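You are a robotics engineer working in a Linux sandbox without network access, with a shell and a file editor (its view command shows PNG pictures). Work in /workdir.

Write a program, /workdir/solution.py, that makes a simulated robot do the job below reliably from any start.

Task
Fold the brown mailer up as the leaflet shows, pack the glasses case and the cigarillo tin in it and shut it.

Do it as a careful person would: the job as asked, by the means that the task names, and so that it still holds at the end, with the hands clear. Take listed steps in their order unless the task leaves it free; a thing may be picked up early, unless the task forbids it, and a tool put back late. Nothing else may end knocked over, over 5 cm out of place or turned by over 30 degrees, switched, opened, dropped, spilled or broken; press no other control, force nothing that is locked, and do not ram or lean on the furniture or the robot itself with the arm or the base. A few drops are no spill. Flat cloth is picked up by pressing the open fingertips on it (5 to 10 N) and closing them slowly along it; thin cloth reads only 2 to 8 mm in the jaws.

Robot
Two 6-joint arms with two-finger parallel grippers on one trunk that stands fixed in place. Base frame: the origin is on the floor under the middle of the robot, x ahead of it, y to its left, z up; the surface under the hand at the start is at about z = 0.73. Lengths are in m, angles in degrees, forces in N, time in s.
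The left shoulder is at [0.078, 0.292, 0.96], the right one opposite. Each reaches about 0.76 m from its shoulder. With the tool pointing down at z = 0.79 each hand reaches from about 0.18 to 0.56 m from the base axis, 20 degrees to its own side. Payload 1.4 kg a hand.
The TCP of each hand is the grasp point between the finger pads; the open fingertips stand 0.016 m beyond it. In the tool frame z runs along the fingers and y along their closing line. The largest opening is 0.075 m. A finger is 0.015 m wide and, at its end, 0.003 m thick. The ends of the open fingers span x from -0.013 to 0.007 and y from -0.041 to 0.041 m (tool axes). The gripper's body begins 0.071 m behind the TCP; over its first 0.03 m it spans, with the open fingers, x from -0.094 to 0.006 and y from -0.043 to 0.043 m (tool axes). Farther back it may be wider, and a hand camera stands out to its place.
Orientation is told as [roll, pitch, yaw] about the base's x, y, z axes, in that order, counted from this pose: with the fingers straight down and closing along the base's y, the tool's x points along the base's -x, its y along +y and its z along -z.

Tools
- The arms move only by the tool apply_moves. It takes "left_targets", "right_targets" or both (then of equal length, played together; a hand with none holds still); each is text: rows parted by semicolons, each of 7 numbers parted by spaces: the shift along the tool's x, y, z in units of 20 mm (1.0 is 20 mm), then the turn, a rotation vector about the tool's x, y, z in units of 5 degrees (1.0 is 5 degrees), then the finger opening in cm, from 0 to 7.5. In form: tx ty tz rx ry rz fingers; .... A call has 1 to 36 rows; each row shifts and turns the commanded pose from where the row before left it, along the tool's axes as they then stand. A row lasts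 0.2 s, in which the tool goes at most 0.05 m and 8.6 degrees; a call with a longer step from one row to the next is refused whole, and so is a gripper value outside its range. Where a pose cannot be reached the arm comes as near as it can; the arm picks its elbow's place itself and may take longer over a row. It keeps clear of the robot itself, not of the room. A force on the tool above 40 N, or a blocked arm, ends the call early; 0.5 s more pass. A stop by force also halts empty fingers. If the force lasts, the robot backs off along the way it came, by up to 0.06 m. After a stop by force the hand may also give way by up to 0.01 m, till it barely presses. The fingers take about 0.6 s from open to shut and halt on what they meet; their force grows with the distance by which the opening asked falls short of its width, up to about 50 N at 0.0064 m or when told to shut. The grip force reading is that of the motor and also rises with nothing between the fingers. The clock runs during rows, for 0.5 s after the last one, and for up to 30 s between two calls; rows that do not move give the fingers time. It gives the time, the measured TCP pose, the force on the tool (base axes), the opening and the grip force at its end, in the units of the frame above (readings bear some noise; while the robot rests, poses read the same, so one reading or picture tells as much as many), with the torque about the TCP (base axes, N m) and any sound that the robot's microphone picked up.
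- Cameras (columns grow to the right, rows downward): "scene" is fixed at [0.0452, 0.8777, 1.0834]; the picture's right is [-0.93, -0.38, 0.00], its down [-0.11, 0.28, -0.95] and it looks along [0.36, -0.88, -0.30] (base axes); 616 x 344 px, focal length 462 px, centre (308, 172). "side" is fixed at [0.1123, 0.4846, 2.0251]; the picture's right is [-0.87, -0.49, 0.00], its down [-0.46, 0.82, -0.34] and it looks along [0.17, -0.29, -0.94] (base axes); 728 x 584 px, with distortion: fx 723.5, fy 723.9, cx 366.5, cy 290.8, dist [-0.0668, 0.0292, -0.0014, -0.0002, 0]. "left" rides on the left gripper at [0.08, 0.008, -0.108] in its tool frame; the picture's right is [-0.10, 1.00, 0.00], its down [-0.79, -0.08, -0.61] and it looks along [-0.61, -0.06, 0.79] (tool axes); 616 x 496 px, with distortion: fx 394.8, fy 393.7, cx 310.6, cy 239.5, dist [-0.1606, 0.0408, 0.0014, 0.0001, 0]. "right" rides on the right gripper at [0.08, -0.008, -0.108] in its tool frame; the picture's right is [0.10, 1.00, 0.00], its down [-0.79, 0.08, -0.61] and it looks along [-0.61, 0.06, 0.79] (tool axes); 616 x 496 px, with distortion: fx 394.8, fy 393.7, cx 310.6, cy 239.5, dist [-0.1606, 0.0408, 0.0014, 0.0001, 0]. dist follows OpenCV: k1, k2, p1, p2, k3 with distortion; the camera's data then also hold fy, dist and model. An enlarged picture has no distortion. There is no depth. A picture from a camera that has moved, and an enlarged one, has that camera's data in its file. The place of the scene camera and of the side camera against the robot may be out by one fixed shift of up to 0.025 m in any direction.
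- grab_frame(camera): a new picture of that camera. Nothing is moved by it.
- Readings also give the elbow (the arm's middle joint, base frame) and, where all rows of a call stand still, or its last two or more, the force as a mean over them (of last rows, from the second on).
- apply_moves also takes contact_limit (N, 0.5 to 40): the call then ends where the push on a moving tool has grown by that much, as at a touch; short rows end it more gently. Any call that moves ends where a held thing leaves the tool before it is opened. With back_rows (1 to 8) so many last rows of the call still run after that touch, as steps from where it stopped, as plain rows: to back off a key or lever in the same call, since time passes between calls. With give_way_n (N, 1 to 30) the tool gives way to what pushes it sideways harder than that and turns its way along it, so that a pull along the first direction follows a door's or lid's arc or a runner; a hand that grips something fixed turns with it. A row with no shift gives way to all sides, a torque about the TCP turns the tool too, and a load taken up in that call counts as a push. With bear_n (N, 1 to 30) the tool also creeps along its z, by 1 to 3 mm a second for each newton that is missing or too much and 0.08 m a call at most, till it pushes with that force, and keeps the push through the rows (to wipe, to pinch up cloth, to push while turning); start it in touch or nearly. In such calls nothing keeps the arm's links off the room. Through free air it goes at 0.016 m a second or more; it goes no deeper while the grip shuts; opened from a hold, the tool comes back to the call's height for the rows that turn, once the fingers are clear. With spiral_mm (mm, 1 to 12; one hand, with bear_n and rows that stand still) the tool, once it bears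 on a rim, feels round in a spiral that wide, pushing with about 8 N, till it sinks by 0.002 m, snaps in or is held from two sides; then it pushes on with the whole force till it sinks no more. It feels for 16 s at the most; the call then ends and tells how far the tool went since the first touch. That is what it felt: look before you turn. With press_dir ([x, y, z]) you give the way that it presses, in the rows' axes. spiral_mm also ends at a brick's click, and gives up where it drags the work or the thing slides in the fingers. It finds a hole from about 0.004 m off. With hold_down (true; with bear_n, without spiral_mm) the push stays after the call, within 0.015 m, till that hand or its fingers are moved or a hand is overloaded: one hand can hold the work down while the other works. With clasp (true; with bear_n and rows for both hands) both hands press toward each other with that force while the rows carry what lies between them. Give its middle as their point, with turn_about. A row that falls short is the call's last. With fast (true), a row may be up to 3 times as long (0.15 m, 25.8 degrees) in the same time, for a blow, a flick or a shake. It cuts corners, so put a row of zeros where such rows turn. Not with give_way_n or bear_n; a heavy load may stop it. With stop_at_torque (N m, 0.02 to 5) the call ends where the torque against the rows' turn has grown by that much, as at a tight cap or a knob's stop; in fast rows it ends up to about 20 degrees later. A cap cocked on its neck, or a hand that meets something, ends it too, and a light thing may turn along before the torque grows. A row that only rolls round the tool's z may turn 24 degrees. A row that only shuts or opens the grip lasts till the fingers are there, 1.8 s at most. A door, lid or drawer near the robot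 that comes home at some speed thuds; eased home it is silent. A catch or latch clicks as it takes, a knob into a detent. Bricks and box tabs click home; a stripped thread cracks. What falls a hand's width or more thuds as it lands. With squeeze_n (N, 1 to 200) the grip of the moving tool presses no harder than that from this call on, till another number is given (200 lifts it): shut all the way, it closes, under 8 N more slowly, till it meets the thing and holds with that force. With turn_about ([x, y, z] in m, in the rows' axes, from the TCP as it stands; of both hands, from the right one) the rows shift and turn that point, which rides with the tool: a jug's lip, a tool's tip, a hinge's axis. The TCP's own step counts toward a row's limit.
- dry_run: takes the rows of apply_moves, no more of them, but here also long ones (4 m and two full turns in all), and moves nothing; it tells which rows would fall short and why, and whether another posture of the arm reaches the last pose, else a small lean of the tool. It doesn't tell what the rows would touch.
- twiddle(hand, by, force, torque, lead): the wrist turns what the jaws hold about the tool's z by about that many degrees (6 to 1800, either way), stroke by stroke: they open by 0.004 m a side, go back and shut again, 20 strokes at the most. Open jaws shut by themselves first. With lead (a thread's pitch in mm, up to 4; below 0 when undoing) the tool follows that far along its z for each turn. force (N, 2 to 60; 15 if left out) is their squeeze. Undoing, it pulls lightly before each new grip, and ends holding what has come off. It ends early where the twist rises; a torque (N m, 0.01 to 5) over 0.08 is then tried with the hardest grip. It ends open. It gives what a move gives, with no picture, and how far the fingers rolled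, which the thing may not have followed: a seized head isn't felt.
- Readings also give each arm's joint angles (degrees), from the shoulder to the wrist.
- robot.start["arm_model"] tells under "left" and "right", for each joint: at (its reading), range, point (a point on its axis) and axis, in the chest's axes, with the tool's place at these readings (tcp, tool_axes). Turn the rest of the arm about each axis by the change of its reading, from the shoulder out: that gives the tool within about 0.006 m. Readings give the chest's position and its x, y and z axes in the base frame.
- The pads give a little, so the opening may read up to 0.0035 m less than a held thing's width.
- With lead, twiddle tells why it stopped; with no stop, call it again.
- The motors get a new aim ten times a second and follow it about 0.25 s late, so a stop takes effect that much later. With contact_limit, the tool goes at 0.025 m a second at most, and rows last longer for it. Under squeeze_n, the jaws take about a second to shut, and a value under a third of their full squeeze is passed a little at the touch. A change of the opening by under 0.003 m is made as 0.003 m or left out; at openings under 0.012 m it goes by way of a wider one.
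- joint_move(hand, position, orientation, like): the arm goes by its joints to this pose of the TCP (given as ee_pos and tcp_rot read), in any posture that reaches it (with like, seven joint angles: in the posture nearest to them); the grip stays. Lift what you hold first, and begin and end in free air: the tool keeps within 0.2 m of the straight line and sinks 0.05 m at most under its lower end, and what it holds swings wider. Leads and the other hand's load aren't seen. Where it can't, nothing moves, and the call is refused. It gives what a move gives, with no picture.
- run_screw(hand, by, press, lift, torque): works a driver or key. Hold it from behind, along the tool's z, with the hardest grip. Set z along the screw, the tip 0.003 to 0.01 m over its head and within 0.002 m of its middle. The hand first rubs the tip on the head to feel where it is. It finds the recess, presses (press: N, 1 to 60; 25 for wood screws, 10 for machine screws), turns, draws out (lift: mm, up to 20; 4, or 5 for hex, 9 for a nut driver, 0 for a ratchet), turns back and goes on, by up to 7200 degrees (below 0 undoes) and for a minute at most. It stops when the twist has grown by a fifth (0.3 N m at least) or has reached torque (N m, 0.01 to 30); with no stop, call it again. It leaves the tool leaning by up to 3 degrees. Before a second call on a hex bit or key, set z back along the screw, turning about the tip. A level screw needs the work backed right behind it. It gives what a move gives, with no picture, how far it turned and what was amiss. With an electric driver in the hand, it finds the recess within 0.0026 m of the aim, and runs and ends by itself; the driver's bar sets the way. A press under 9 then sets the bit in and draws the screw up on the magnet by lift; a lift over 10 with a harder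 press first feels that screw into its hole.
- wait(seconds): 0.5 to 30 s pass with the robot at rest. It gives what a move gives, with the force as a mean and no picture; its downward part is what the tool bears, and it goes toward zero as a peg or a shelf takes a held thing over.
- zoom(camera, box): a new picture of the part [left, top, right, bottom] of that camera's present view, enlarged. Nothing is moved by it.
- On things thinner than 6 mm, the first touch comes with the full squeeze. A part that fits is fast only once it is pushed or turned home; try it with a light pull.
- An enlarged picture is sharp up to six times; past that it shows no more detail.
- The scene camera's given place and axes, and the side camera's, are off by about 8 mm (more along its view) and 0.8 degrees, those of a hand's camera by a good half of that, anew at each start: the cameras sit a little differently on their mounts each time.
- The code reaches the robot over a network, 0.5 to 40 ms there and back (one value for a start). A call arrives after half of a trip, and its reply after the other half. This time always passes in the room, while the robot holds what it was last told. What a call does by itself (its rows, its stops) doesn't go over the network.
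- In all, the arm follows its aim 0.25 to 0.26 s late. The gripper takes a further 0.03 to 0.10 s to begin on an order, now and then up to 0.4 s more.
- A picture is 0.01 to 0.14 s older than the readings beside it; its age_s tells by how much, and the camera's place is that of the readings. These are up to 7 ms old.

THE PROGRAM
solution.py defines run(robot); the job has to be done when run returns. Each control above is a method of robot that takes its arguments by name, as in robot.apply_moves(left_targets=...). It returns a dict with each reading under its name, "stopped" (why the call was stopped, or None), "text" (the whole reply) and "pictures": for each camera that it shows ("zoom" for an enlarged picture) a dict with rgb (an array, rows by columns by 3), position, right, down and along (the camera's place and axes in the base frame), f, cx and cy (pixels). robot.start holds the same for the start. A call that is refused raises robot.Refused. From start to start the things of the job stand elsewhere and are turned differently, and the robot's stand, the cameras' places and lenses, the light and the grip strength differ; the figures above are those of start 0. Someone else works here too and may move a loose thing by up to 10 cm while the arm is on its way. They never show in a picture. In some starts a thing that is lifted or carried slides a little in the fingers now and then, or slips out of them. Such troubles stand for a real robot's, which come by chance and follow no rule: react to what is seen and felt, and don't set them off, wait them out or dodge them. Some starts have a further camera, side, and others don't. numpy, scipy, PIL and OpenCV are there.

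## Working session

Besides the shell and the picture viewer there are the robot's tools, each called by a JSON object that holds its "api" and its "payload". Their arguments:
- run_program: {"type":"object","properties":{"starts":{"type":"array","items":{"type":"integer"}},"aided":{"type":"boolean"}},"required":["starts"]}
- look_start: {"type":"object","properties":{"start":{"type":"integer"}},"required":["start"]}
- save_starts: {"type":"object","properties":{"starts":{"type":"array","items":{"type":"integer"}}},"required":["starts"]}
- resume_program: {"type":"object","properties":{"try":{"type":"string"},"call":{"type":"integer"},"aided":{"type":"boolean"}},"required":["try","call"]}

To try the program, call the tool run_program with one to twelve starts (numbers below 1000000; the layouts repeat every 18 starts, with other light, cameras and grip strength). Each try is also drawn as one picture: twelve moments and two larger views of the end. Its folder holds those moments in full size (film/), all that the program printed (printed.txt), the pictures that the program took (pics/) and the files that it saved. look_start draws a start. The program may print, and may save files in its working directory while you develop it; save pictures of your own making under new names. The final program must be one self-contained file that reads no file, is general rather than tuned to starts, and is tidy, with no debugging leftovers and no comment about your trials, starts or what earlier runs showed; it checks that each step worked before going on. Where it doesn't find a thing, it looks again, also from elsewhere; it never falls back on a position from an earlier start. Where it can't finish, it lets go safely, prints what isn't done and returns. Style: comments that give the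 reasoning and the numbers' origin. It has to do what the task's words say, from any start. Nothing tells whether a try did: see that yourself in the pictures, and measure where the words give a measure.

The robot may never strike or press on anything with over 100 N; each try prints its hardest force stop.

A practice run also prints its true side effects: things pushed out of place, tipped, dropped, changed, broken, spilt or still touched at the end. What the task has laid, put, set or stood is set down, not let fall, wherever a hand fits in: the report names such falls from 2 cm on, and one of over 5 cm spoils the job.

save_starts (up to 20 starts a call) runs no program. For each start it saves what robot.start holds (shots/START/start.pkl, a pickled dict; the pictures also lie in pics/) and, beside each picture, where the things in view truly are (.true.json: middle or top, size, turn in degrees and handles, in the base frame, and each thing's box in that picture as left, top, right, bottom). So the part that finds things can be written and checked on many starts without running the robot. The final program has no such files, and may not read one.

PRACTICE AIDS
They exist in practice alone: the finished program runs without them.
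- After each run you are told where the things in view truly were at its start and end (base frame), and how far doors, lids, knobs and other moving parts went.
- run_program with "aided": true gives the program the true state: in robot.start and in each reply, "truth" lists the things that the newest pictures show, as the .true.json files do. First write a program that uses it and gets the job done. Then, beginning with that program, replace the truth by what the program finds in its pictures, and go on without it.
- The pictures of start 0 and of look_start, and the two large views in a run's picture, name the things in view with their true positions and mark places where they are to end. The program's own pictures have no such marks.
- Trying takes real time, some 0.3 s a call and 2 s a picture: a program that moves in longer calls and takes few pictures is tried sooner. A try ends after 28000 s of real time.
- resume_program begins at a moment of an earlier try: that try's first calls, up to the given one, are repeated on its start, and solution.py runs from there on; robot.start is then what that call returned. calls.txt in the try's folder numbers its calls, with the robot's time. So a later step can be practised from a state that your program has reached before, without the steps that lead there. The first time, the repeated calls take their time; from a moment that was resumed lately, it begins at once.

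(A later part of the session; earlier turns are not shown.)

```bash
cd /workdir; cat dev/arm.py
```

```text
# ---------------------------------------------------------------- moving and looking

FREE = np.zeros(6)
Way = namedtuple('Way', 'p R grip force', defaults=[FREE])  # true pose, opening (cm), and the force and torque to give there
Sweep = namedtuple('Sweep', 'spare true ordered')  # room to spare (m); the arm's balls where it is and where it is told to be


class Lost(Halt):
    """The mailer is not where it was."""


def gap(a, b):
    """Room between the arms. The robot refuses commands that come too close, so the commanded poses count too."""
    if a.true is None or b.true is None:
        return 1.0
    return min(apart(a.true, b.true) - 0.008, apart(a.ordered, b.ordered) - 0.012)


def roomiest(options, room, least, enough):
    """The first option that leaves enough room, else the one that leaves most; None if that is less than least."""
    found = []
    for option in options:
        found.append(room(option))
        if found[-1] > enough:
            break
    return options[np.argmax(found)] if max(found) >= least else None


def slack(w, up=0.0):
    return w._replace(p=w.p + UP * up, force=FREE)


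def bearing(w, force):
    return w._replace(force=np.r_[force, np.cross(w.R @ TIP, force)])


def between(a, b, t):
    return Way(a.p + (b.p - a.p) * t, a.R @ rotmat(rotvec(a.R.T @ b.R) * t), b.grip, a.force + (b.force - a.force) * t)


def row_count(a, b, step, deg):
    angle = np.degrees(np.linalg.norm(rotvec(a.R.T @ b.R)))
    return int(np.ceil(max(np.linalg.norm(b.p - a.p) / step, angle / deg, np.linalg.norm(b.force - a.force) / 3, 0.5)))


def fill(first, ways, step, deg):
    """Way points at most step metres, deg degrees and 3 N apart."""
    out = []
    for a, b in zip([first] + ways, ways):
        n = row_count(a, b, step, deg)
        out += [between(a, b, (i + 1) / n) for i in range(n)]
    return out


class Arm:
    """Keeps apart where the hand should truly be (aim), what the robot was told (cmd), and what it reads."""

    def __init__(self, name, start, world):
        self.name, self.world, self.kin = name, world, world.kin[name]
        self.load = None  # the name of the thing that it carries
        self.sync(start)

    def sync(self, reply):
        """At the start and after a stop, the command is the pose that is read."""
        h = self.name
        grip = 0.0 if reply[h + '_grasp_force'] > 8 else float(np.clip(reply[h + '_opening'] * 100, 0, 7.5))
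        self.cmd, self.play = Way(np.array(reply[h + '_ee_pos']), from_rpy(reply[h + '_tcp_rot']), grip), np.zeros(6)
        self.read(reply)
        self.q_aim = self.q_true()
        self.aim = Way(*self.true(), grip)

    def read(self, reply):
        h = self.name
        self.p_read, self.R_read = np.array(reply[h + '_ee_pos']), from_rpy(reply[h + '_tcp_rot'])
        q = np.radians(np.delete(reply[h + '_joint angles'], 2))
        self.q = self.kin.ik(self.p_read, self.R_read, q, 3)[0]  # the pose has more digits than the angles
        self.lag = self.q - self.kin.ik(self.cmd.p, self.cmd.R, self.q, 8)[0]
        self.opening, self.felt = reply[h + '_opening'], np.linalg.norm(reply[h + '_ft_force'])

    def q_true(self):
        return self.q + bend(self.kin, self.q, self.lag) + self.world.offset(self.name, self.q)

    def fk(self, q):
        p, R = self.kin.fk(q)[:2]
        return p + self.world.shift(self.name), R

    def ik(self, way, q=None):
        return self.kin.ik(way.p - self.world.shift(self.name), way.R, self.kin.guess(way.p) if q is None else q)

    def true(self):
        return self.fk(self.q_true())

    def balls(self, q, grip):
        return balls(self.kin, q, grip) + [*self.world.shift(self.name), 0]

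    def bodies(self, q, way):
        """The arm's balls where it truly is, and where the robot takes it to be commanded."""
        return self.balls(q, way.grip), balls(self.kin, self.order(q, way.force), way.grip)

    def body(self):
        return Sweep(1, *self.bodies(self.q_aim, self.aim))

    def order(self, q, force, play=0):
        """The joint angles to command so that the arm truly stands at q and gives this force."""
        lead = play + self.kin.jac(q)[2].T @ force / STIFF
        return q - self.world.offset(self.name, q - self.world.offset(self.name, q)) + lead + bend(self.kin, q, lead)

    def target(self):
        q = self.order(self.q_aim, self.aim.force, self.play)
        return Way(*self.kin.fk(np.clip(q, self.kin.lim[:, 0] + 0.01, self.kin.lim[:, 1] - 0.01))[:2], self.aim.grip)

    def solve(self, ways):
        """Pairs each way point with its joint angles."""
        q, solved = self.q_aim, []
        for way in ways:
            q, err = self.ik(way, q)
            if err > 0.001:  # from a stretched elbow the search may go astray
                q, err = min((q, err), self.ik(way), key=lambda k: k[1])
            if err > 0.004:
                raise Halt('the %s arm cannot reach %s' % (self.name, np.round(way.p, 3)))
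            solved.append((way, q))
        return solved

    def command(self, way, q):
        """Takes this way point as the aim and gives the pose to command. Each joint is led by its friction band."""
        band = dead_band(self.kin, q)
        self.play = np.clip(self.play + 4 * (q - self.q_aim), -band, band)
        self.aim, self.q_aim = way, q
        return self.target()

    def row(self, way):
        a, self.cmd = self.cmd, way
        return ' '.join('%.5f' % x for x in [*(a.R.T @ (way.p - a.p) / 0.02), *(np.degrees(rotvec(a.R.T @ way.R)) / 5), way.grip])


class Rig:
    """Both arms and the cameras: moves, room checks, detours and pictures."""

    def __init__(self, robot):
        self.robot, self.heard = robot, ''
        start = robot.start
        self.world = World({h: Kin(start['arm_model'][h], np.array(start['chest position'])) for h in HANDS})
        self.arm = {h: Arm(h, start, self.world) for h in HANDS}
        self.scene = View('scene', start['pictures']['scene'])

    def to_base(self, at):
        Rb, c = self.world.frame()
        return c + Rb @ at / 1000

    def to_box(self, p):
        Rb, c = self.world.frame()
        return (p - c) @ Rb * 1000

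    def nudged(self, w, by):
        """The way point shifted by so many mm along the box's axes, with no force."""
        return w._replace(p=w.p + self.world.frame()[0] @ by / 1000, force=FREE)

    def way(self, at, R, grip, force=(0, 0, 0), pad=0, tip=None):
        """The way point that puts the fingertips' lowest corner at a place of the box frame, pushing there with this force.

        pad = 1 or -1 names one finger's pad instead of the middle; tip names any other point of the tool."""
        Rb = self.world.frame()[0]
        if tip is None:
            tip = TIP + [np.clip(-0.04 * R[2, 0], -0.005, 0.004), pad * grip / 200, 0]
        return Way(self.to_base(at) - Rb @ R @ tip, Rb @ R, grip, np.r_[Rb @ force, Rb @ np.cross(R @ tip, force)])

    def send(self, cmds, **options):
        todo = [{h: c[min(i, len(c) - 1)] for h, c in cmds.items()} for i in range(max(map(len, cmds.values())))]
        while todo:
            rows, at = [], {h: self.arm[h].cmd for h in HANDS}
            for then in todo:
                n = max(row_count(at[h], then[h], 0.049, 8.5) for h in then)
                rows += [{h: between(at[h], then[h], (k + 1) / n) for h in then} for k in range(n)]
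                at = then
            idle = {h: self.arm[h].cmd for h in HANDS if h not in rows[0]}
            targets = {h + '_targets': ';'.join(self.arm[h].row(r[h]) for r in rows[:36]) for h in rows[0]}
            reply = self.robot.apply_moves(**targets, **options)
            self.heard += reply['text']
            for arm in self.arm.values():
                arm.read(reply)
            todo = rows[36:]
            why = reply['stopped'] or ''.join(line for line in reply['text'].split('\n') if 'out of reach' in line)
            if 'left the tool' in why and not any(arm.load for arm in self.arm.values()):
                # Card that slides between the jaws passes for a lost load; the stop has reset both commands.
                for arm in self.arm.values():
                    arm.cmd = Way(arm.p_read, arm.R_read, arm.cmd.grip)
                todo = [{**idle, **r} for r in rows[int(re.search(r'row (\d+)', why).group(1)) - 1:]]
            elif why:
                self.resync(reply)
                raise Halt(why)

    def resync(self, reply):
        """After a stop or a row that fell short, the robot's command is not known. A move to the pose that is read sets it."""
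        for h, arm in self.arm.items():
            told = arm.cmd
            arm.sync(reply)
            try:
                self.robot.joint_move(hand=h, position=reply[h + '_ee_pos'], orientation=reply[h + '_tcp_rot'],
                                      like=reply[h + '_joint angles'])
            except self.robot.Refused:
                arm.cmd = arm.cmd if reply['stopped'] else told

    def move(self, ways, step=0.025, deg=7, rest=0, **options):
        """Takes each hand along its way points, step metres or deg degrees a row, and stays for rest rows."""
        solved = {}
        for h, path in ways.items():
            arm = self.arm[h]
            path = [arm.aim] + fill(arm.aim, path, step, deg)
            if len(ways) == 1 and row_count(*path[-2:], 0.013, 5) > 1:  # stopped abruptly, the arm would overshoot
                path[-1:-1] = [between(*path[-2:], t) for t in (0.6, 0.9)]
            solved[h] = arm.solve(path[1:] + path[-1:] * rest)
        self.send({h: [self.arm[h].command(*k) for k in path] for h, path in solved.items()}, **options)

    def settle(self, h, tolerance=0.0015, **options):
        """Nudges the joints that friction has left short of their aim, and leaves the others' commands as they are."""
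        arm = self.arm[h]
        for _ in range(4):
            p, R = arm.true()
            if np.linalg.norm(p - arm.aim.p) < tolerance and np.linalg.norm(rotvec(R.T @ arm.aim.R)) < 0.03:
                return
            short, band = arm.q_aim - arm.q_true(), dead_band(arm.kin, arm.q_aim)
            matters = (np.linalg.norm(arm.kin.jac(arm.q_aim)[2][:3] * short, axis=0) > tolerance * 0.4) | (np.abs(short) > 0.015)
            push = np.sign(short) * np.maximum(-arm.lag * np.sign(short), 0.8 * band)
            arm.play = np.where(matters, np.clip(push, -2 * band, 2 * band), -arm.lag - short / (1 + GIVE))
            self.send({h: [arm.target()]}, **options)

    def sweep(self, h, ways, off=()):
        """Where the arm would be along these way points, and its least room to its joints' ends, the trunk and the table.

        off names panels that the arm and its load must keep off."""
        arm = self.arm[h]
        kin, q, spare, bodies = arm.kin, None, 1.0, []
        for w in ways:
            q, err = arm.ik(w, q)
            if err > 0.001:
                return Sweep(-1 - err, None, None)
            bodies.append(arm.bodies(q, w))
            for x, b, margin in zip((q, arm.order(q, w.force)), bodies[-1], (0.008, SHY)):
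                # Near its stretched end the elbow is too stiff to push gently. A degree of room counts as 2 mm.
                ends = np.degrees([x - kin.lim[:, 0], kin.lim[:, 1] - x]) - [[0, 0, 20, 2, 2, 1], [0, 0, 6, 2, 2, 1]]
                spare = min(spare, ends.min() * 0.002, off_trunk(b, margin))
            b = bodies[-1][0]
            spare = min(spare, (b[2 * len(FINGER):, 2] - b[2 * len(FINGER):, 3]).min() - TABLE + 0.005)
            if arm.load:
                b = np.vstack([b, *[[*(w.p + w.R @ TIP + UP * 0.007 + unit(w.R[:, 0] * [1, 1, 0]) * d), 0.025] for d in (-0.05, 0, 0.05)]])
            if off:  # a hand at work may use up the 8 mm by which the balls bulge; one that travels strays by 12 mm
                spare = min(spare, self.world.off_card(b, off) + (-0.012 if off is NAMES else 0.008))
        return Sweep(spare, *[np.vstack(b) for b in zip(*bodies)])

    def room(self, h, ways, **checks):
        s = self.sweep(h, ways, **checks)
        return min(s.spare, gap(s, self.arm[OTHER[h]].body()))

    def best(self, h, options, plan, least=-0.006, enough=0.015, **checks):
        option = roomiest(options, lambda o: self.room(h, plan(o), **checks), least, enough)
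        if option is None:
            raise Halt('the %s arm has no room to work' % h)
        return option

    def swing(self, h, a, b):
        """Way points between a and b. A wide turn goes joint by joint: the shorter way round may cross the wrist's stop."""
        arm = self.arm[h]
        if np.linalg.norm(rotvec(a.R.T @ b.R)) < 1.5:
            return []
        qa, qb = arm.ik(a)[0], arm.ik(b)[0]
        return [Way(*arm.fk(qa + (qb - qa) * t), b.grip) for t in (0.25, 0.5, 0.75)]

    def travel(self, h, to):
        """Through free air, by the shortest detour that keeps off the card and the other arm."""
        start = slack(self.arm[h].aim)
        back, aside, grip = -self.world.frame()[0][:, 0], V * SIDE[h], min(start.grip, to.grip)

        def spare(a, b):
            return self.room(h, [a] + fill(a, self.swing(h, a, b) + [b], 0.02, 12), off=NAMES)

        def exits(w):
            """Places near w (cm up, back, aside, rearward), the room missing on the way there, and the room to keep from there on."""
            shifts = [(0, 0, 0, 0), (5, 0, 0, 0), (10, 0, 0, 0), (0, 0, 0, 6), (0, 0, 0, 12), (5, 5, 0, 0), (10, 6, 0, 0),
                      (0, 0, 10, 0), (4, 0, 10, 0), (10, 0, 10, 0), (16, 0, 6, 0), (8, 0, 20, 0)]
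            ends = [Way(w.p + np.array(k) / 100 @ [UP, back, aside, -w.R[:, 2]], w.R, grip if any(k) else w.grip) for k in shifts]
            need = min(0.012, spare(w, w) - 0.001)
            return [(e, spare(w, e) - need, min(0.012, spare(e, e) - 0.001)) for e in ends]

        def length(pair):
            return np.linalg.norm(np.diff([start.p, pair[0][0].p, pair[1][0].p, to.p], axis=0), axis=1).sum()

        best, route = -0.02, None
        for (a, lack_a, need_a), (b, lack_b, need_b) in sorted(product(exits(start), exits(to)), key=length):
            if min(lack_a, lack_b) > best:
                score = min(lack_a, lack_b, spare(a, b) - max(0.003, min(need_a, need_b)))
                if score > best:
                    best, route = score, [start, a, a] + self.swing(h, a, b) + [b, b, to]  # pauses, or the arm would cut the corners
                if score >= 0:
                    break
        if route is None:
            raise Halt('there is no free way for the %s arm' % h)
        route = route[:-2] if np.allclose(route[-2].p, to.p) else route
        # Under a low squeeze limit the jaws close at only 1 cm a second, so an empty hand gets the full one back.
        self.move({h: route}, 0.04, 8, squeeze_n=25 if self.arm[h].load else 50)

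    def view(self, name):
        return self.masked(View(name, self.robot.grab_frame(camera=name)['pictures'][name]))

    def close_up(self):
        """The scene camera's view, enlarged on the mailer."""
        Rs, ts = self.world.panels()
        corners = np.vstack([p.outline @ R[:, :2].T + t for R, t, p in zip(Rs, ts, PANELS.values())])
        px, size = self.scene.pix((corners - self.scene.p) @ self.scene.R), self.scene.size
        half = size * min(0.5, ((np.ptp(px, axis=0) / 2 + 30) / size).max())
        middle = np.clip((px.min(0) + px.max(0)) / 2, half, size - half)
        box = np.r_[middle - half, middle + half].astype(int).tolist()
        return self.masked(View('scene', self.robot.zoom(camera='scene', box=box)['pictures']['zoom']))

    def masked(self, view):
        """Ties a hand's view to its arm, and leaves out what the robot itself hides."""
        if view.name in HANDS:
            arm = self.arm[view.name]
            view.R, view.p = arm.R_read.T @ view.R, arm.R_read.T @ (view.p - arm.p_read)
            view.q, view.bend = arm.q, bend(arm.kin, arm.q, arm.lag)
            g = arm.opening / 2
            finger = np.array([(0.006, g, 0.016), (0.006, g + 0.003, 0.016), (0.006, g + 0.024, -0.06), (0.006, g, -0.06),
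                               (-0.094, g, -0.06), (-0.094, g + 0.024, -0.06)])
            palm = np.array(list(product((0.006, -0.094), (-0.065, 0.065), (-0.069, -0.09))))
            for shape in (finger, finger * [1, -1, 1], palm):
                view.hide_shape((shape - view.p - self.world.x[self.world.at[view.name + ' cam'][:3]]) @ view.R)
        Rc, eye, _ = self.world.camera(view, self.world.x)
        for h, arm in self.arm.items():
            if h != view.name:
                b = arm.balls(arm.q_true(), arm.opening * 100)
                view.hide_balls((b[:, :3] - eye) @ Rc, b[:, 3])
        return view
```

```bash
cd /workdir
awk '/^-- 16 /,/^END/' runs/062_start54/log.txt | grep -v "travel\|lift_off" | cut -c1-220; echo; awk '/^-- 16 /,/^END/' runs/062_start58/log.txt | grep -v "travel\|lift_off" | cut -c1-220
```

```text
-- 16 shut the lid #423
   hold right [-25. -96.  71.] [50.  0.  0.]
649.8 #424 let_go:1233 |  | r [-59 -29 44] e[0 -2 -4] g30 F[0 -1 1]
   best 0.05
651.2 #425 let_go:1240 |  | r [-58 -50 97] e[1 -2 -3] g30 F[-1 -1 -2]
657.1 #429 hold:1270 0.4s LOOK m0.94 box [-0.5 -0.9 -0.3] wingR-4 
658.6 #430 hold:1276 |  | r [-29 -99 72] e[-4 -3 -4] g0 F[1 0 2]
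663.3 #435 hold:1278 |  | r [-25 -96 70] e[0 -1 -1] g0 F[-1 -2 16]
   option (30, 0)
672.1 #439 shut:1927 0.4s LOOK m0.96 box [-1.3 -0.7 -0.4] wingR-4 
676.4 #440 shut:1929 | lid=8 flap=115 | l [36 -22 162] e[1 2 0] g52 F[-6 1 7]
678.3 #441 shut:1930 | lid=11 | l [29 -22 159] e[5 2 1] g42 F[-6 1 8]
685.5 #442 shut:1932 | back=91 lid=92 flap=88 box 363 180 3 t0 case 373 179 743 184 t0  tin 367 177 763 184 t0 | l [-55 -15 77] e[-14 8 1] g74 F[-4 2 15]
687.8 #443 shut:1933 |  | l [-41 -22 123] e[-1 1 -3] g75 F[0 0 -2]
687.8 #446 shut:1934 5.2s LOOK m0.89 box [-1.3 -1.1  0.3] lid-10 wingR-4 
700.2 #448 shut:1939 |  | l [-46 -21 70] e[-8 2 -5] g0 F[-1 0 12]
702.7 #449 shut:1940 |  | l [-41 -24 171] e[-3 0 -3] g0 F[0 1 -1]
702.7 #452 shut:1941 5.1s LOOK m0.93 box [-1.2 -1.1  0.3] lid-10 wingR-4 
715.1 #454 shut:1939 |  | l [-47 -20 69] e[-10 4 -5] g0 F[0 0 9]
717.6 #455 shut:1940 |  | l [-40 -24 172] e[-3 0 -2] g0 F[0 0 -2]
717.6 #458 shut:1941 5.1s LOOK m0.93 box [-1.1 -1.2  0.2] lid-10 wingR-4 
730.0 #460 shut:1939 |  | l [-47 -20 68] e[-10 4 -6] g0 F[2 0 10]
732.5 #461 shut:1940 |  | l [-40 -24 173] e[-2 0 -1] g0 F[-1 1 -2]
732.5 #464 shut:1941 5.3s LOOK m0.93 box [-1.2 -1.2  0.2] lid-10 wingR-4 
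745.2 #466 shut:1939 |  | l [-47 -20 69] e[-10 4 -6] g0 F[1 0 9]
747.7 #467 shut:1940 |  | l [-41 -23 172] e[-3 1 -2] g0 F[-1 1 -1]
747.7 #470 shut:1941 5.2s LOOK m0.93 box [-1.2 -1.1  0.2] lid-10 wingR-4 
Not done: shut the lid (it does not stay).
754.3 #471 let_go:1233 |  | l [-41 -23 174] e[-3 1 0] g30 F[0 0 -2]
   best 0.04
755.5 #472 let_go:1240 |  | l [-37 -9 213] e[1 1 1] g30 F[0 -1 0]
757.6 #473 let_go:1233 |  box 363 182 3 t0 case 373 181 743 184 t0  tin 367 179 763 183 t0 | r [-20 -107 43] e[-9 -7 -28] g30 F[0 -1 -2]
   best 0.04
758.7 #474 let_go:1240 |  box 363 183 3 t0 case 373 182 743 184 t0  tin 367 180 763 183 t0 | r [-4 -133 100] e[6 -2 0] g30 F[2 1 -1]
END 766 s

-- 16 shut the lid #420
   hold right [-25. -96.  71.] [50.  0.  0.]
636.9 #421 let_go:1233 |  | r [-60 -32 43] e[-1 -3 -4] g30 F[0 1 0]
   best 0.05
638.2 #422 let_go:1240 |  | r [-55 -53 99] e[4 -4 -1] g30 F[-1 -1 -1]
644.2 #426 hold:1270 0.4s LOOK m0.95 box [-0.2 -1.1 -0.2] wingR-3 
645.5 #427 hold:1276 |  | r [-29 -100 71] e[-4 -5 -5] g0 F[0 0 2]
650.2 #432 hold:1278 |  | r [-52 -134 4] e[-27 -38 -67] g0 F[-1 -1 1]
   option (20, 0)
659.8 #437 shut:1927 0.4s LOOK m0.98 box [-0.5 -1.2 -0.1]  
663.9 #438 shut:1929 | lid=8 flap=115 box 386 167 2 t2 case 394 166 746 2 t2  tin 391 166 765 2 t2 | l [39 -22 163] e[5 2 3] g52 F[-7 2 9]
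665.8 #439 shut:1930 | lid=10 box 386 166 2 t1 case 393 166 745 2 t1  tin 390 166 764 2 t1 | l [28 -22 160] e[5 1 4] g40 F[-4 1 8]
673.0 #440 shut:1932 | back=91 lid=92 flap=88 box 374 169 1 t0 case 383 169 743 1 t0  tin 380 169 763 1 t0 | l [-56 -17 74] e[-15 7 -1] g74 F[-3 1 14]
675.3 #441 shut:1933 |  | l [-41 -23 121] e[0 1 -4] g75 F[0 0 -2]
675.3 #444 shut:1934 5.2s LOOK m0.93 box [ 0.  -1.5  0.3] lid-8 
687.5 #446 shut:1939 |  | l [-44 -21 68] e[-5 2 -4] g0 F[1 1 12]
690.1 #447 shut:1940 |  | l [-39 -23 170] e[-1 1 -3] g0 F[0 1 -2]
690.1 #450 shut:1941 5.1s LOOK m0.97 box [-0.1 -1.1  0.3] lid-8 
702.5 #452 shut:1939 |  | l [-44 -21 68] e[-6 3 -4] g0 F[-1 0 12]
705.0 #453 shut:1940 |  | l [-38 -23 170] e[0 1 -3] g0 F[0 0 -2]
705.0 #456 shut:1941 5.2s LOOK m0.97 box [-0.1 -0.9  0.3] lid-8 
717.3 #458 shut:1939 |  | l [-43 -22 68] e[-5 2 -4] g0 F[-2 0 13]
719.8 #459 shut:1940 |  | l [-39 -23 169] e[-1 1 -4] g0 F[0 -1 -2]
719.8 #462 shut:1941 5.3s LOOK m0.97 box [-0.1 -0.9  0.3] lid-7 
732.3 #464 shut:1939 |  | l [-44 -21 68] e[-6 3 -4] g0 F[-1 0 11]
734.8 #465 shut:1940 |  | l [-39 -23 169] e[-1 1 -4] g0 F[0 1 -2]
734.8 #468 shut:1941 5.3s LOOK m0.97 box [-0.1 -1.   0.3] lid-7 
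Not done: shut the lid (it does not stay).
741.4 #469 let_go:1233 |  | l [-39 -22 171] e[-1 1 -2] g30 F[0 0 -1]
   best 0.04
742.5 #470 let_go:1240 |  | l [-38 -10 209] e[1 0 -2] g30 F[-1 0 0]
744.6 #471 let_go:1233 |  box 374 170 1 t0  tin 381 169 763 1 t0 | r [-27 -109 43] e[-14 -11 -28] g30 F[-1 0 -1]
   best 0.04
745.8 #472 let_go:1240 |  box 375 170 1 t0 case 384 170 743 1 t0  tin 381 170 763 1 t0 | r [-5 -133 101] e[7 -4 1] g30 F[2 1 -1]
END 753 s
```

```bash
cd /workdir; cat dev/est.py
```

```text
# ---------------------------------------------------------------- the filter

OUTLINE, CUT, FAINT = range(3)  # an edge against the room; a cut edge's dark flutes against card; plain card against card
Edges = namedtuple('Edges', 'px normal kind weight panel at grad')
GRID = 0.004  # m per cell of the maps of the table, which span x from -0.2 to 1.1 and y from -0.7 to 0.9
CELLS = np.stack(np.meshgrid(np.arange(-0.2, 1.1, GRID), np.arange(-0.7, 0.9, GRID), TABLE, indexing='ij'), -1)[:, :, 0]


def cell(points):
    """(column, row) in those maps."""
    return ((np.asarray(points)[..., :2] - CELLS[0, 0, :2]) / GRID)[..., ::-1]


def contrast(view, e, reach):
    """How much each place across each edge, up to reach pixels either way, looks like that edge: 1 is plain to see."""
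    s = np.arange(-reach - 2, reach + 3)
    across = e.px[:, None] + s[:, None] * e.normal[:, None]
    along = 1.5 * e.normal[:, None, ::-1] * [1, -1]

    def step(image):
        k = sum(sample(image, across + t * along) for t in (-1, 0, 1)) / 3
        return (k[:, :-4] + 1.5 * k[:, 1:-3] - 1.5 * k[:, 3:-1] - k[:, 4:]) / 2.5

    warm, light, kind = step(view.warm) / 0.11, step(view.light) / 0.25, e.kind[:, None]
    return np.where(kind == OUTLINE, warm, np.where(kind == CUT, light, np.abs(light))) * view.sees(across[:, 2:-2])


class World:
    """Kalman filter over the arms' and cameras' errors, the mailer's place and its creases."""

    def __init__(self, kin):
        self.kin, self.at, self.x, spread = kin, {}, np.zeros(0), []
        deg = np.radians
        # Each arm: six joint offsets (the task's 2 to 6 degrees sit in the light wrist) and the sag of joints 2 to 5 per N m;
        # the shift of its base; what is left of its error at the present posture ('play'); its camera's shift and turn.
        blocks = [(h, deg([0] * 7 + [0.1, 0.85, 1]), deg([0.5, 0.5, 0.5, 3, 2.5, 2.5, 0.1, 0.15, 0.4, 0.4])) for h in HANDS]
        blocks += [(h + ' base', [0] * 3, [0.002] * 3) for h in HANDS]
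        blocks += [(h + ' play', [0] * 6, deg([0.12, 0.15, 0.15, 0.25, 0.25, 0.3])) for h in HANDS]
        blocks += [(h + ' cam', [0] * 6, [0.004, 0.003, 0.005, *deg([0.5] * 3)]) for h in HANDS]
        blocks += [('scene', [0] * 6, [0.015] * 6), ('box', [0.4, 0.1, 0], [0.1] * 3), ('fold', [0] * 16, [1e-3] * 16)]
        for name, mean, sd in blocks:
            self.at[name] = np.arange(len(sd)) + len(self.x)
            self.x, spread = np.r_[self.x, mean], np.r_[spread, sd]
        # Pointing down in front of its shoulder, a hand is only millimetres off: there the shift cancels the offsets.
        L = np.eye(len(self.x))
        for h in HANDS:
            p = np.array([0.35, 0.3 * SIDE[h], 0.9])
            L[np.ix_(self.at[h + ' base'], self.at[h][:6])] = -kin[h].jac(kin[h].ik(p, R0, kin[h].guess(p))[0])[2][:3]
        self.spread, self.P = spread, L * spread ** 2 @ L.T
        self.doubted, self.loose = [], np.ones(len(HINGES), bool)
        self.rng = np.random.default_rng(0)

    def basis(self, h, q):
        """Joint offsets per state variable; the sag counts from the torques of a middling posture."""
        tau = gravity_torque(self.kin[h], q) - [0, 8, 4.5, 0, 0, 0]
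        B = np.zeros((6, len(self.x)))
        B[:, self.at[h]], B[:, self.at[h + ' play']] = np.hstack([np.eye(6), np.diag(tau)[:, 1:5]]), np.eye(6)
        return B

    def offset(self, h, q):
        return self.basis(h, q) @ self.x

    def shift(self, h):
        return self.x[self.at[h + ' base']]

    @property
    def pose(self):
        return self.x[self.at['box']]

    @contextmanager
    def supposing(self, pose):
        """For planning: as if the mailer lay so."""
        real, self.x[self.at['box']] = self.pose, pose
        try:
            yield
        finally:
            self.x[self.at['box']] = real

    def frame(self, x=None):
        bx, by, heading = (self.x if x is None else x)[self.at['box']]
        return rotmat(UP * heading), np.array([bx, by, TABLE])

    def angles(self, x=None):
        return dict(zip(HINGES, np.degrees((self.x if x is None else x)[self.at['fold']])))

    def panels(self, x=None, **folds):
        Rb, c = self.frame(x)
        Rs, ts = fold({**self.angles(x), **folds})
        return Rb @ Rs, ts @ Rb.T + c

    def off_card(self, b, only=NAMES, **folds):
        """The least distance from the balls b to these panels."""
        Rs, ts = self.panels(**folds)
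        k = [NAMES.index(n) for n in only]
        return off_box(np.einsum('kji,nkj->nki', Rs[k], b[:, None, :3] - ts[k]), b[:, 3:], BOUNDS[0][k], BOUNDS[1][k])

    def reset(self, i, mean, sd):
        self.x[i], self.P[i, :], self.P[:, i] = mean, 0, 0
        self.P[i, i] = np.square(sd)

    def observe(self, i, value, sd):
        gain = self.P[:, i] @ np.linalg.inv(self.P[np.ix_(i, i)] + sd ** 2 * np.eye(len(i)))
        self.x, self.P = self.x + gain @ (value - self.x[i]), self.P - gain @ self.P[i]

    def hinge(self, name):
        return self.at['fold'][HINGES.index(name)]

    def expect(self, sd, **folds):
        """These creases should now stand so, give or take sd; from 5 degrees on, the next update searches their whole range."""
        for name, deg in folds.items():
            self.reset(self.hinge(name), np.radians(deg), np.radians(sd))
        self.doubted = self.doubted + [name for name in folds if sd >= 5]

    def lock(self, *names):
        """These creases are held square from now on."""
        self.expect(0.1, **dict.fromkeys(names, 90))
        self.loose[[HINGES.index(n) for n in names]] = False

    def drift(self, mm):
        """The mailer may have slid by so much (and turned as much, 0.17 m out), and what stands may have given a little."""
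        box, folds = self.at['box'], self.at['fold']
        self.P[box, box] += (mm / 1000 / np.array([1, 1, 0.17])) ** 2
        off_table = (np.abs(self.x[folds]) > 0.05) @ CARRIES[:, 1:]
        self.P[folds, folds] += off_table * self.loose * np.radians(0.3 * min(mm, 4)) ** 2

    def camera(self, view, x):
        """The camera's axes and place, and its twist (shift, turn) per state variable."""
        name, A = view.name, np.zeros((6, len(x)))
        if name not in HANDS:
            d, A[:, self.at[name]] = x[self.at[name]], np.eye(6)
            return rotmat(d[3:]) @ view.R, view.p + d[:3], A
        B = self.basis(name, view.q)
        p, R, pts, axs = self.kin[name].fk(view.q + view.bend + B @ x)
        # The camera's turn is taken about the fingertips, so that their place in its picture tells its shift alone.
        cam, tips = x[self.at[name + ' cam']], APEX * [1, 0, 1]
        D = rotmat(cam[3:])
        stalk = R @ D @ (view.p + cam[:3] - tips)
        eye = p + R @ tips + stalk
        A = np.vstack([np.cross(axs, eye - pts).T, axs.T]) @ B
        A[:, self.at[name + ' cam']] = np.block([[R, np.cross(R.T, stalk).T], [0 * R, R]])
        A[:3, self.at[name + ' base']] = np.eye(3)
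        return R @ D @ view.R, eye + x[self.at[name + ' base']], A

    def edges(self, view, x, still=False):
        """The mailer's edges that this view should show; with still, only those that no doubted crease moves."""
        Rc, eye, _ = self.camera(view, x)
        Rs, ts = self.panels(x)
        i = EDGE_PANEL
        along = np.einsum('nij,nj->ni', Rs[i], EDGE_ALONG)
        out = np.cross(along, Rs[i, :, 2])
        face = Rs[:, :, 2] * np.sign(np.sum(Rs[:, :, 2] * (eye - ts), 1))[:, None]
        at = np.einsum('nij,nj->ni', Rs[i], EDGE_AT) + ts[i] + HALF * face[i] + 0.001 * out * ~EDGE_CUT[:, None]
        C = (at - eye) @ Rc
        px = view.pix(C)
        keep = (C[:, 2] > 0.03) & (np.abs(C[:, :2]).max(1) < C[:, 2]) & view.sees(px)
        if still:
            keep &= ~CARRIES[[HINGES.index(n) for n in self.doubted]].any(0)[i]
        i, along, out, at, C, px, cut = [a[keep] for a in (i, along, out, at, C, px, EDGE_CUT)]
        grad = np.stack([(view.pix(C + 1e-5 * Rc[k]) - px) / 1e-5 for k in range(3)], -1)
        t = np.einsum('nij,nj->ni', grad, along)
        normal = t[:, ::-1] * [1, -1] / (np.linalg.norm(t, axis=1)[:, None] + 1e-9)
        normal *= np.where(np.einsum('ni,nij,nj->n', normal, grad, out) < 0, -1, 1)[:, None]
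        beside = at + normal @ Rc[:, :2].T * np.maximum(0.003, 3 * C[:, 2:] / view.f[0])
        others = np.arange(len(NAMES)) != i[:, None]
        covered = ((crossings(Rs, ts, eye, at) < -0.003) & others).any(1)
        backed = (np.isfinite(crossings(Rs, ts, eye, beside)) & others).any(1)
        flutes = np.einsum('ni,nij,nj->n', normal, grad, face[i]) * -2 * HALF  # width of the cut face in pixels
        kind = np.where(backed, np.where(flutes > 1.5, CUT, FAINT), OUTLINE)
        # Points less than 5 pixels apart tell the same thing twice.
        weight = np.minimum(np.linalg.norm(t, axis=1) * 0.004 / 5, 1) * np.where(kind == FAINT, 0.4, 1)
        keep = ~covered & (cut | ~backed)
        return Edges(*[a[keep] for a in (px, normal, kind, weight, i, at, grad)])

    def jacobian(self, view, x, e, g):
        """Change per state variable of the edges' pixels along some direction, g being that change per metre."""
        _, eye, A = self.camera(view, x)
        Rs, ts = self.panels(x)
        J = -np.hstack([g, np.cross(e.at - eye, g)]) @ A
        J[:, self.at['box']] = np.column_stack([g[:, :2], np.cross(e.at - self.frame(x)[1], g)[:, 2]])
        moment = np.cross(e.at, g)
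        for k, name in enumerate(HINGES):
            axis, pivot = Rs[k + 1] @ PANELS[name].axis, Rs[k + 1] @ PANELS[name].at + ts[k + 1]
            J[:, self.at['fold'][k]] = CARRIES[k, e.panel] * (moment @ axis - g @ np.cross(axis, pivot))
        return J

    def rough(self, view, x, P):
        """Of thousands of states drawn round x, narrowing down on the best, the one whose outline fits the view best."""
        e = self.edges(view, x, still=True)
        k = np.nonzero(e.kind == OUTLINE)[0]
        if len(k) < 15:
            return x
        e = Edges(*[a[k[::1 + len(k) // 200]] for a in e])
        J = np.stack([self.jacobian(view, x, e, e.grad[:, c]) for c in (0, 1)], -1).transpose(1, 0, 2)
        L = np.linalg.cholesky(P + 1e-14 * np.eye(len(x)))
        J = np.tensordot(L.T, J, 1)
        width, best = np.sqrt(np.mean(np.sum(J ** 2, 0))), np.zeros((1, len(x)))
        for scale in (1.4, 0.7, 0.35, 0.18, 0.09):
            blur = np.clip(0.25 * scale * width, 1.5, 12)
            slope = np.dstack(np.gradient(cv2.GaussianBlur(view.warm, (0, 0), blur))[::-1]) * (view.hidden == 0)[..., None]
            z = np.vstack([best, np.repeat(best, 1500 // len(best), 0)])
            z[len(best):] += scale * self.rng.normal(size=z[len(best):].shape)
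            step = -np.sum(sample(slope, e.px + np.tensordot(z, J, 1), cv2.BORDER_CONSTANT) * e.normal, 2) * blur * 2.5
            best = z[np.argsort(-np.minimum(step / 0.2, 1) @ e.weight)[:30]]
        seen = J.reshape(len(x), -1)
        return x + L @ np.linalg.solve(seen @ seen.T + 50 * np.eye(len(x)), seen @ (best[0] @ seen))

    def fit(self, views, x, prior, P, reaches, still=False):
        """Gauss-Newton from x: each edge point is drawn to the likeliest edge within reach pixels, strays counting less."""
        Pi = np.linalg.inv(P)
        H = Pi
        for reach in reaches:
            rows = [np.zeros((0, len(x) + 2))]
            for view in views:
                e = self.edges(view, x, still)
                if len(e.px):
                    c, s, n = contrast(view, e, reach), np.arange(-reach, reach + 1), np.arange(len(e.px))
                    j = np.clip((c * np.exp(-0.5 * (s / reach) ** 2)).argmax(1), 1, 2 * reach - 1)
                    left, peak, right = c[n, j - 1], c[n, j], c[n, j + 1]
                    d = s[j] + np.clip(0.5 * (left - right) / np.minimum(left - 2 * peak + right, -1e-6), -1, 1)
                    J = self.jacobian(view, x, e, np.einsum('ni,nij->nj', e.normal, e.grad))
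                    # The model is good to 0.5 mm, the picture to 0.7 pixels; neighbours share their errors (the 8).
                    sd = np.maximum(np.hypot(0.7, 0.0005 * np.linalg.norm(e.grad[:, 0], axis=1)), reach / 4)
                    rows.append(np.column_stack([J / sd[:, None], d / sd, e.weight / 8])[peak > 0.36])
            rows = np.vstack(rows)
            J, d, dx = rows[:, :-2], rows[:, -2], np.zeros(len(x))
            for _ in range(4):
                w = rows[:, -1] / (1 + (d - J @ dx) ** 2 / 2) ** 2
                H = J.T @ (J * w[:, None]) + Pi
                dx = np.linalg.solve(H, J.T @ (w * d) - Pi @ (x - prior))
            x = x + dx
        P = np.linalg.inv(H)
        return x, (P + P.T) / 2

    def score(self, view, x, reach=2):
        """What the view says for state x: each edge point counts for it if it is there, and against it if not."""
        e = self.edges(view, x)
        if not len(e.px):
            return 0.0
        return e.weight @ (np.clip(contrast(view, e, reach).max(1), 0, 1) - np.where(e.kind == FAINT, 0.3, 0.45))

    def match(self, views):
        """The share of the mailer's outline that is found where these views should show it."""
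        due, found = 10, 0
        for view in views:
            e = self.edges(view, self.x)
            if len(e.px):
                w = e.weight * (e.kind == OUTLINE)
                due, found = due + w.sum(), found + w @ (contrast(view, e, 3).max(1) > 0.36)
        return found / due

    def scan(self, views, x):
        """x with each doubted crease at the angle that fits best, and its score; far from x's angle takes good evidence."""
        expected, total = x, 0
        for again in range(min(len(self.doubted), 2)):
            span = 12 if again and np.abs(x - expected).max() < 0.35 else 180
            for i in sorted(set(map(self.hinge, self.doubted))):  # from the floor outward
                angles = np.radians(np.linspace(-42, 130, 70))
                angles = np.r_[x[i], angles[np.abs(angles - x[i]) < np.radians(span)]]
                trials = np.tile(x, (len(angles), 1))
                trials[:, i] = angles
                odd = np.minimum(0.5 * (trials - expected) ** 2 / np.diag(self.P), 6).sum(1)
                scores = [sum(self.score(v, t, 3) for v in views) for t in trials] - odd
                x, total = trials[scores.argmax()], scores.max()
        return x, total

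    def update(self, views, others=()):
        for view in views:
            if view.name in HANDS:
                play = self.at[view.name + ' play']
                self.reset(play, 0, np.hypot(self.spread[play], 0.5 * view.bend))
        x, P = self.x, self.P
        for view in views:  # first the panels that have not moved, view by view
            fits = [self.fit([view], start, x, P, (10, 6, 4), still=True) for start in (x, self.rough(view, x, P))]
            x, P = max(fits, key=lambda f: self.score(view, f[0]) - 0.5 * (f[0] - x) @ np.linalg.solve(P, f[0] - x))
        starts = np.tile(x, (1 + len(others), 1))
        for start, folds in zip(starts[1:], others):
            start[[self.hinge(n) for n in folds]] = np.radians(list(folds.values()))
        x = max((self.scan(views, start) for start in starts), key=lambda found: found[1])[0]
        for i in map(self.hinge, self.doubted):  # a crease that was found far off is not drawn back
            self.x[i] = np.clip(self.x[i], x[i] - np.sqrt(self.P[i, i]), x[i] + np.sqrt(self.P[i, i]))
        self.x, self.P = self.fit(views, x, self.x, self.P, (6, 4, 3))
        self.doubted = []

    def from_above(self, view, image):
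        """The image laid on the table's map, 0 where the view shows nothing."""
        Rc, eye, _ = self.camera(view, self.x)
        C = (CELLS - eye) @ Rc
        px = view.pix(C)
        return sample(image.astype(np.float32), px) * view.sees(px) * (np.abs(C[..., :2]).max(2) < C[..., 2])

    def shadow(self, eye, x):
        """The cells of the map that the mailer covers, as seen from the eye."""
        image = np.zeros(CELLS.shape[:2], np.float32)
        for R, t, p in zip(*self.panels(x), PANELS.values()):
            d = p.outline @ R[:, :2].T + t - eye
            corners = cell(eye + d * (TABLE - eye[2]) / np.minimum(d[:, 2:], -0.02))
            cv2.fillPoly(image, [np.round(corners).astype(np.int32)], 1)
        return image

    def locate(self, views):
        """Searches the whole table for the mailer as it is folded: card within its outline and none for 3 cm round it."""
        maps = [(self.from_above(v, v.card()), self.camera(v, self.x)[1]) for v in views]
        x, best, half = self.x.copy(), (-np.inf, None), int(0.36 / GRID)
        middle = np.round(cell(self.pose)).astype(int).tolist()
        for heading in np.radians(np.arange(-180, 180, 5)):
            x[self.at['box'][2]], total = heading, 0
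            for seen, eye in maps:
                card = cv2.getRectSubPix(self.shadow(eye, x), (2 * half + 1,) * 2, middle)
                fits = cv2.filter2D(seen, -1, 2 * card - cv2.dilate(card, np.ones((15, 15))), borderType=cv2.BORDER_CONSTANT)
                total = total + cv2.GaussianBlur(fits, (0, 0), 0.012 / GRID)  # the views disagree by some centimetres
            best = max(best, (total.max(), (*CELLS.reshape(-1, 3)[total.argmax(), :2], heading)))
        self.reset(self.at['box'], best[1], (0.02, 0.02, 0.07))
        views = sorted(views, key=lambda v: -self.edges(v, self.x).weight.sum())
        first = 3 if self.doubted else 1  # one view is too little to tell a crease's angle
        for some in [views[:first]] + [[v] for v in views[first:]]:
            self.update(some)

    def free_table(self, views):
        """For each cell, the distance to the nearest one that is unseen, or on a sharp edge in half the views of it.

        The table is plain and shadows are soft or move with the arms, so that is its rim, or something on it."""
        seen = edgy = 0
        for view in views:
            slope = np.hypot(*np.gradient(cv2.GaussianBlur(view.light, (0, 0), 1.2)))
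            card = cv2.dilate(self.shadow(self.camera(view, self.x)[1], self.x), np.ones((5, 5)))
            seen = seen + self.from_above(view, view.hidden == 0)
            edgy = edgy + cv2.dilate(self.from_above(view, slope > 0.055) * (1 - card), np.ones((2, 2)))
        taken = (edgy >= 0.45 * seen) & (self.shadow(self.frame()[1] + UP, self.x) == 0)
        _, labels, stats, _ = cv2.connectedComponentsWithStats(taken.astype(np.uint8))
        taken &= stats[labels, cv2.CC_STAT_AREA] > 100  # smaller specks are bits of shadow
        return cv2.distanceTransform((~taken).astype(np.uint8), cv2.DIST_L2, 5) * GRID


# ---------------------------------------------------------------- the goods

# Length, width and height (m), and a mix of red, green and blue that is high for that thing and not for card or table.
GOODS = {'glasses case': (np.array([0.135, 0.052, 0.021]), (-0.85, 0, 0.85)),
         'cigarillo tin': (np.array([0.105, 0.048, 0.018]), (0.75, -1.5, 0.75))}
BOARD = 0.008  # thickness of the board on which they lie at first


def coloured(view, name):
    rgb = cv2.blur(view.rgb, (3, 3))
    chroma = rgb @ GOODS[name][1] / (2 * rgb.mean(2) + 25)
    table = np.clip(np.percentile(chroma[view.hidden == 0], 70), -0.1, 0.05)  # the colour cast; the things read 0.2 to 0.3 more
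    return ((chroma > table + 0.12) & (view.hidden == 0)).astype(np.uint8)


def outlines(view, name):
    """For each patch of the thing's colour: rays through its convex outline, and which of them are the thing's own edge."""
    patches = cv2.morphologyEx(coloured(view, name), cv2.MORPH_CLOSE, np.ones((7, 7)))  # bridges the case's seam
    for blob in cv2.findContours(patches, cv2.RETR_EXTERNAL, cv2.CHAIN_APPROX_NONE)[0]:
        if len(blob) >= 60:
            hull = cv2.convexHull(blob)[:, 0]  # bridges print and glare
            px = np.vstack([np.linspace(a, b, 1 + np.abs(b - a).max() // 3, False) for a, b in zip(hull, np.roll(hull, -1, 0))])
            yield view.rays(px), np.all([view.sees(px + d) for d in product((-6, 6), repeat=2)], 0)


def fit_block(name, rays, Rc, eye, f, guess, sd):
    """x, y, yaw and floor height of the thing whose silhouette these rays touch."""
    # The corners are rounded and the foot lies in the dark, so the colour fills a block that is some 3 mm smaller all round.
    block = np.array(list(product((-0.5, 0.5), (-0.5, 0.5), (0.3, 1)))) * (GOODS[name][0] - [0.006, 0.004, 0.001])

    def misfit(pose):
        """How many pixels each point of the outline lies outside the silhouette of a block that lies so."""
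        C = (block @ rotmat(UP * pose[2]).T + pose[[0, 1, 3]] - eye) @ Rc
        return np.r_[(rays @ ConvexHull(C[:, :2] / np.maximum(C[:, 2:], 0.01)).equations.T).max(1) * f, (pose - guess) / sd]

    return least_squares(misfit, guess, loss='soft_l1', f_scale=2, x_scale=[0.01, 0.01, 0.2, 0.01]).x


def find_goods(world, views, name, floor):
    """x, y and yaw of the thing, lying at height floor, from the view that shows most of it; None if none shows half of it."""
    size, found = GOODS[name][0], []
    for view in views:
        Rc, eye, _ = world.camera(view, world.x)
        for rays, own in outlines(view, name):
            down = rays @ Rc.T
            top = (eye + down * (floor + 0.7 * size[2] - eye[2]) / np.minimum(down[:, 2:], -0.01))[:, :2].astype(np.float32)
            middle, sides, angle = cv2.minAreaRect(top)
            if (0.5 < cv2.contourArea(top) / size[:2].prod() < 2.2 and max(sides) < 1.5 * size[0] and min(sides) < 2 * size[1]
                    and 0.1 < middle[0] < 0.8 and abs(middle[1]) < 0.7):
                guess = np.array([*middle, np.radians(angle + 90 * (sides[0] < sides[1])), floor])
                found.append((own.sum() * own.mean() ** 2, (rays[own], Rc, eye, view.f[0], guess)))
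    return fit_block(name, *max(found, key=lambda k: k[0])[1], [0.01, 0.01, 0.2, 1e-5])[:3] if found else None
```

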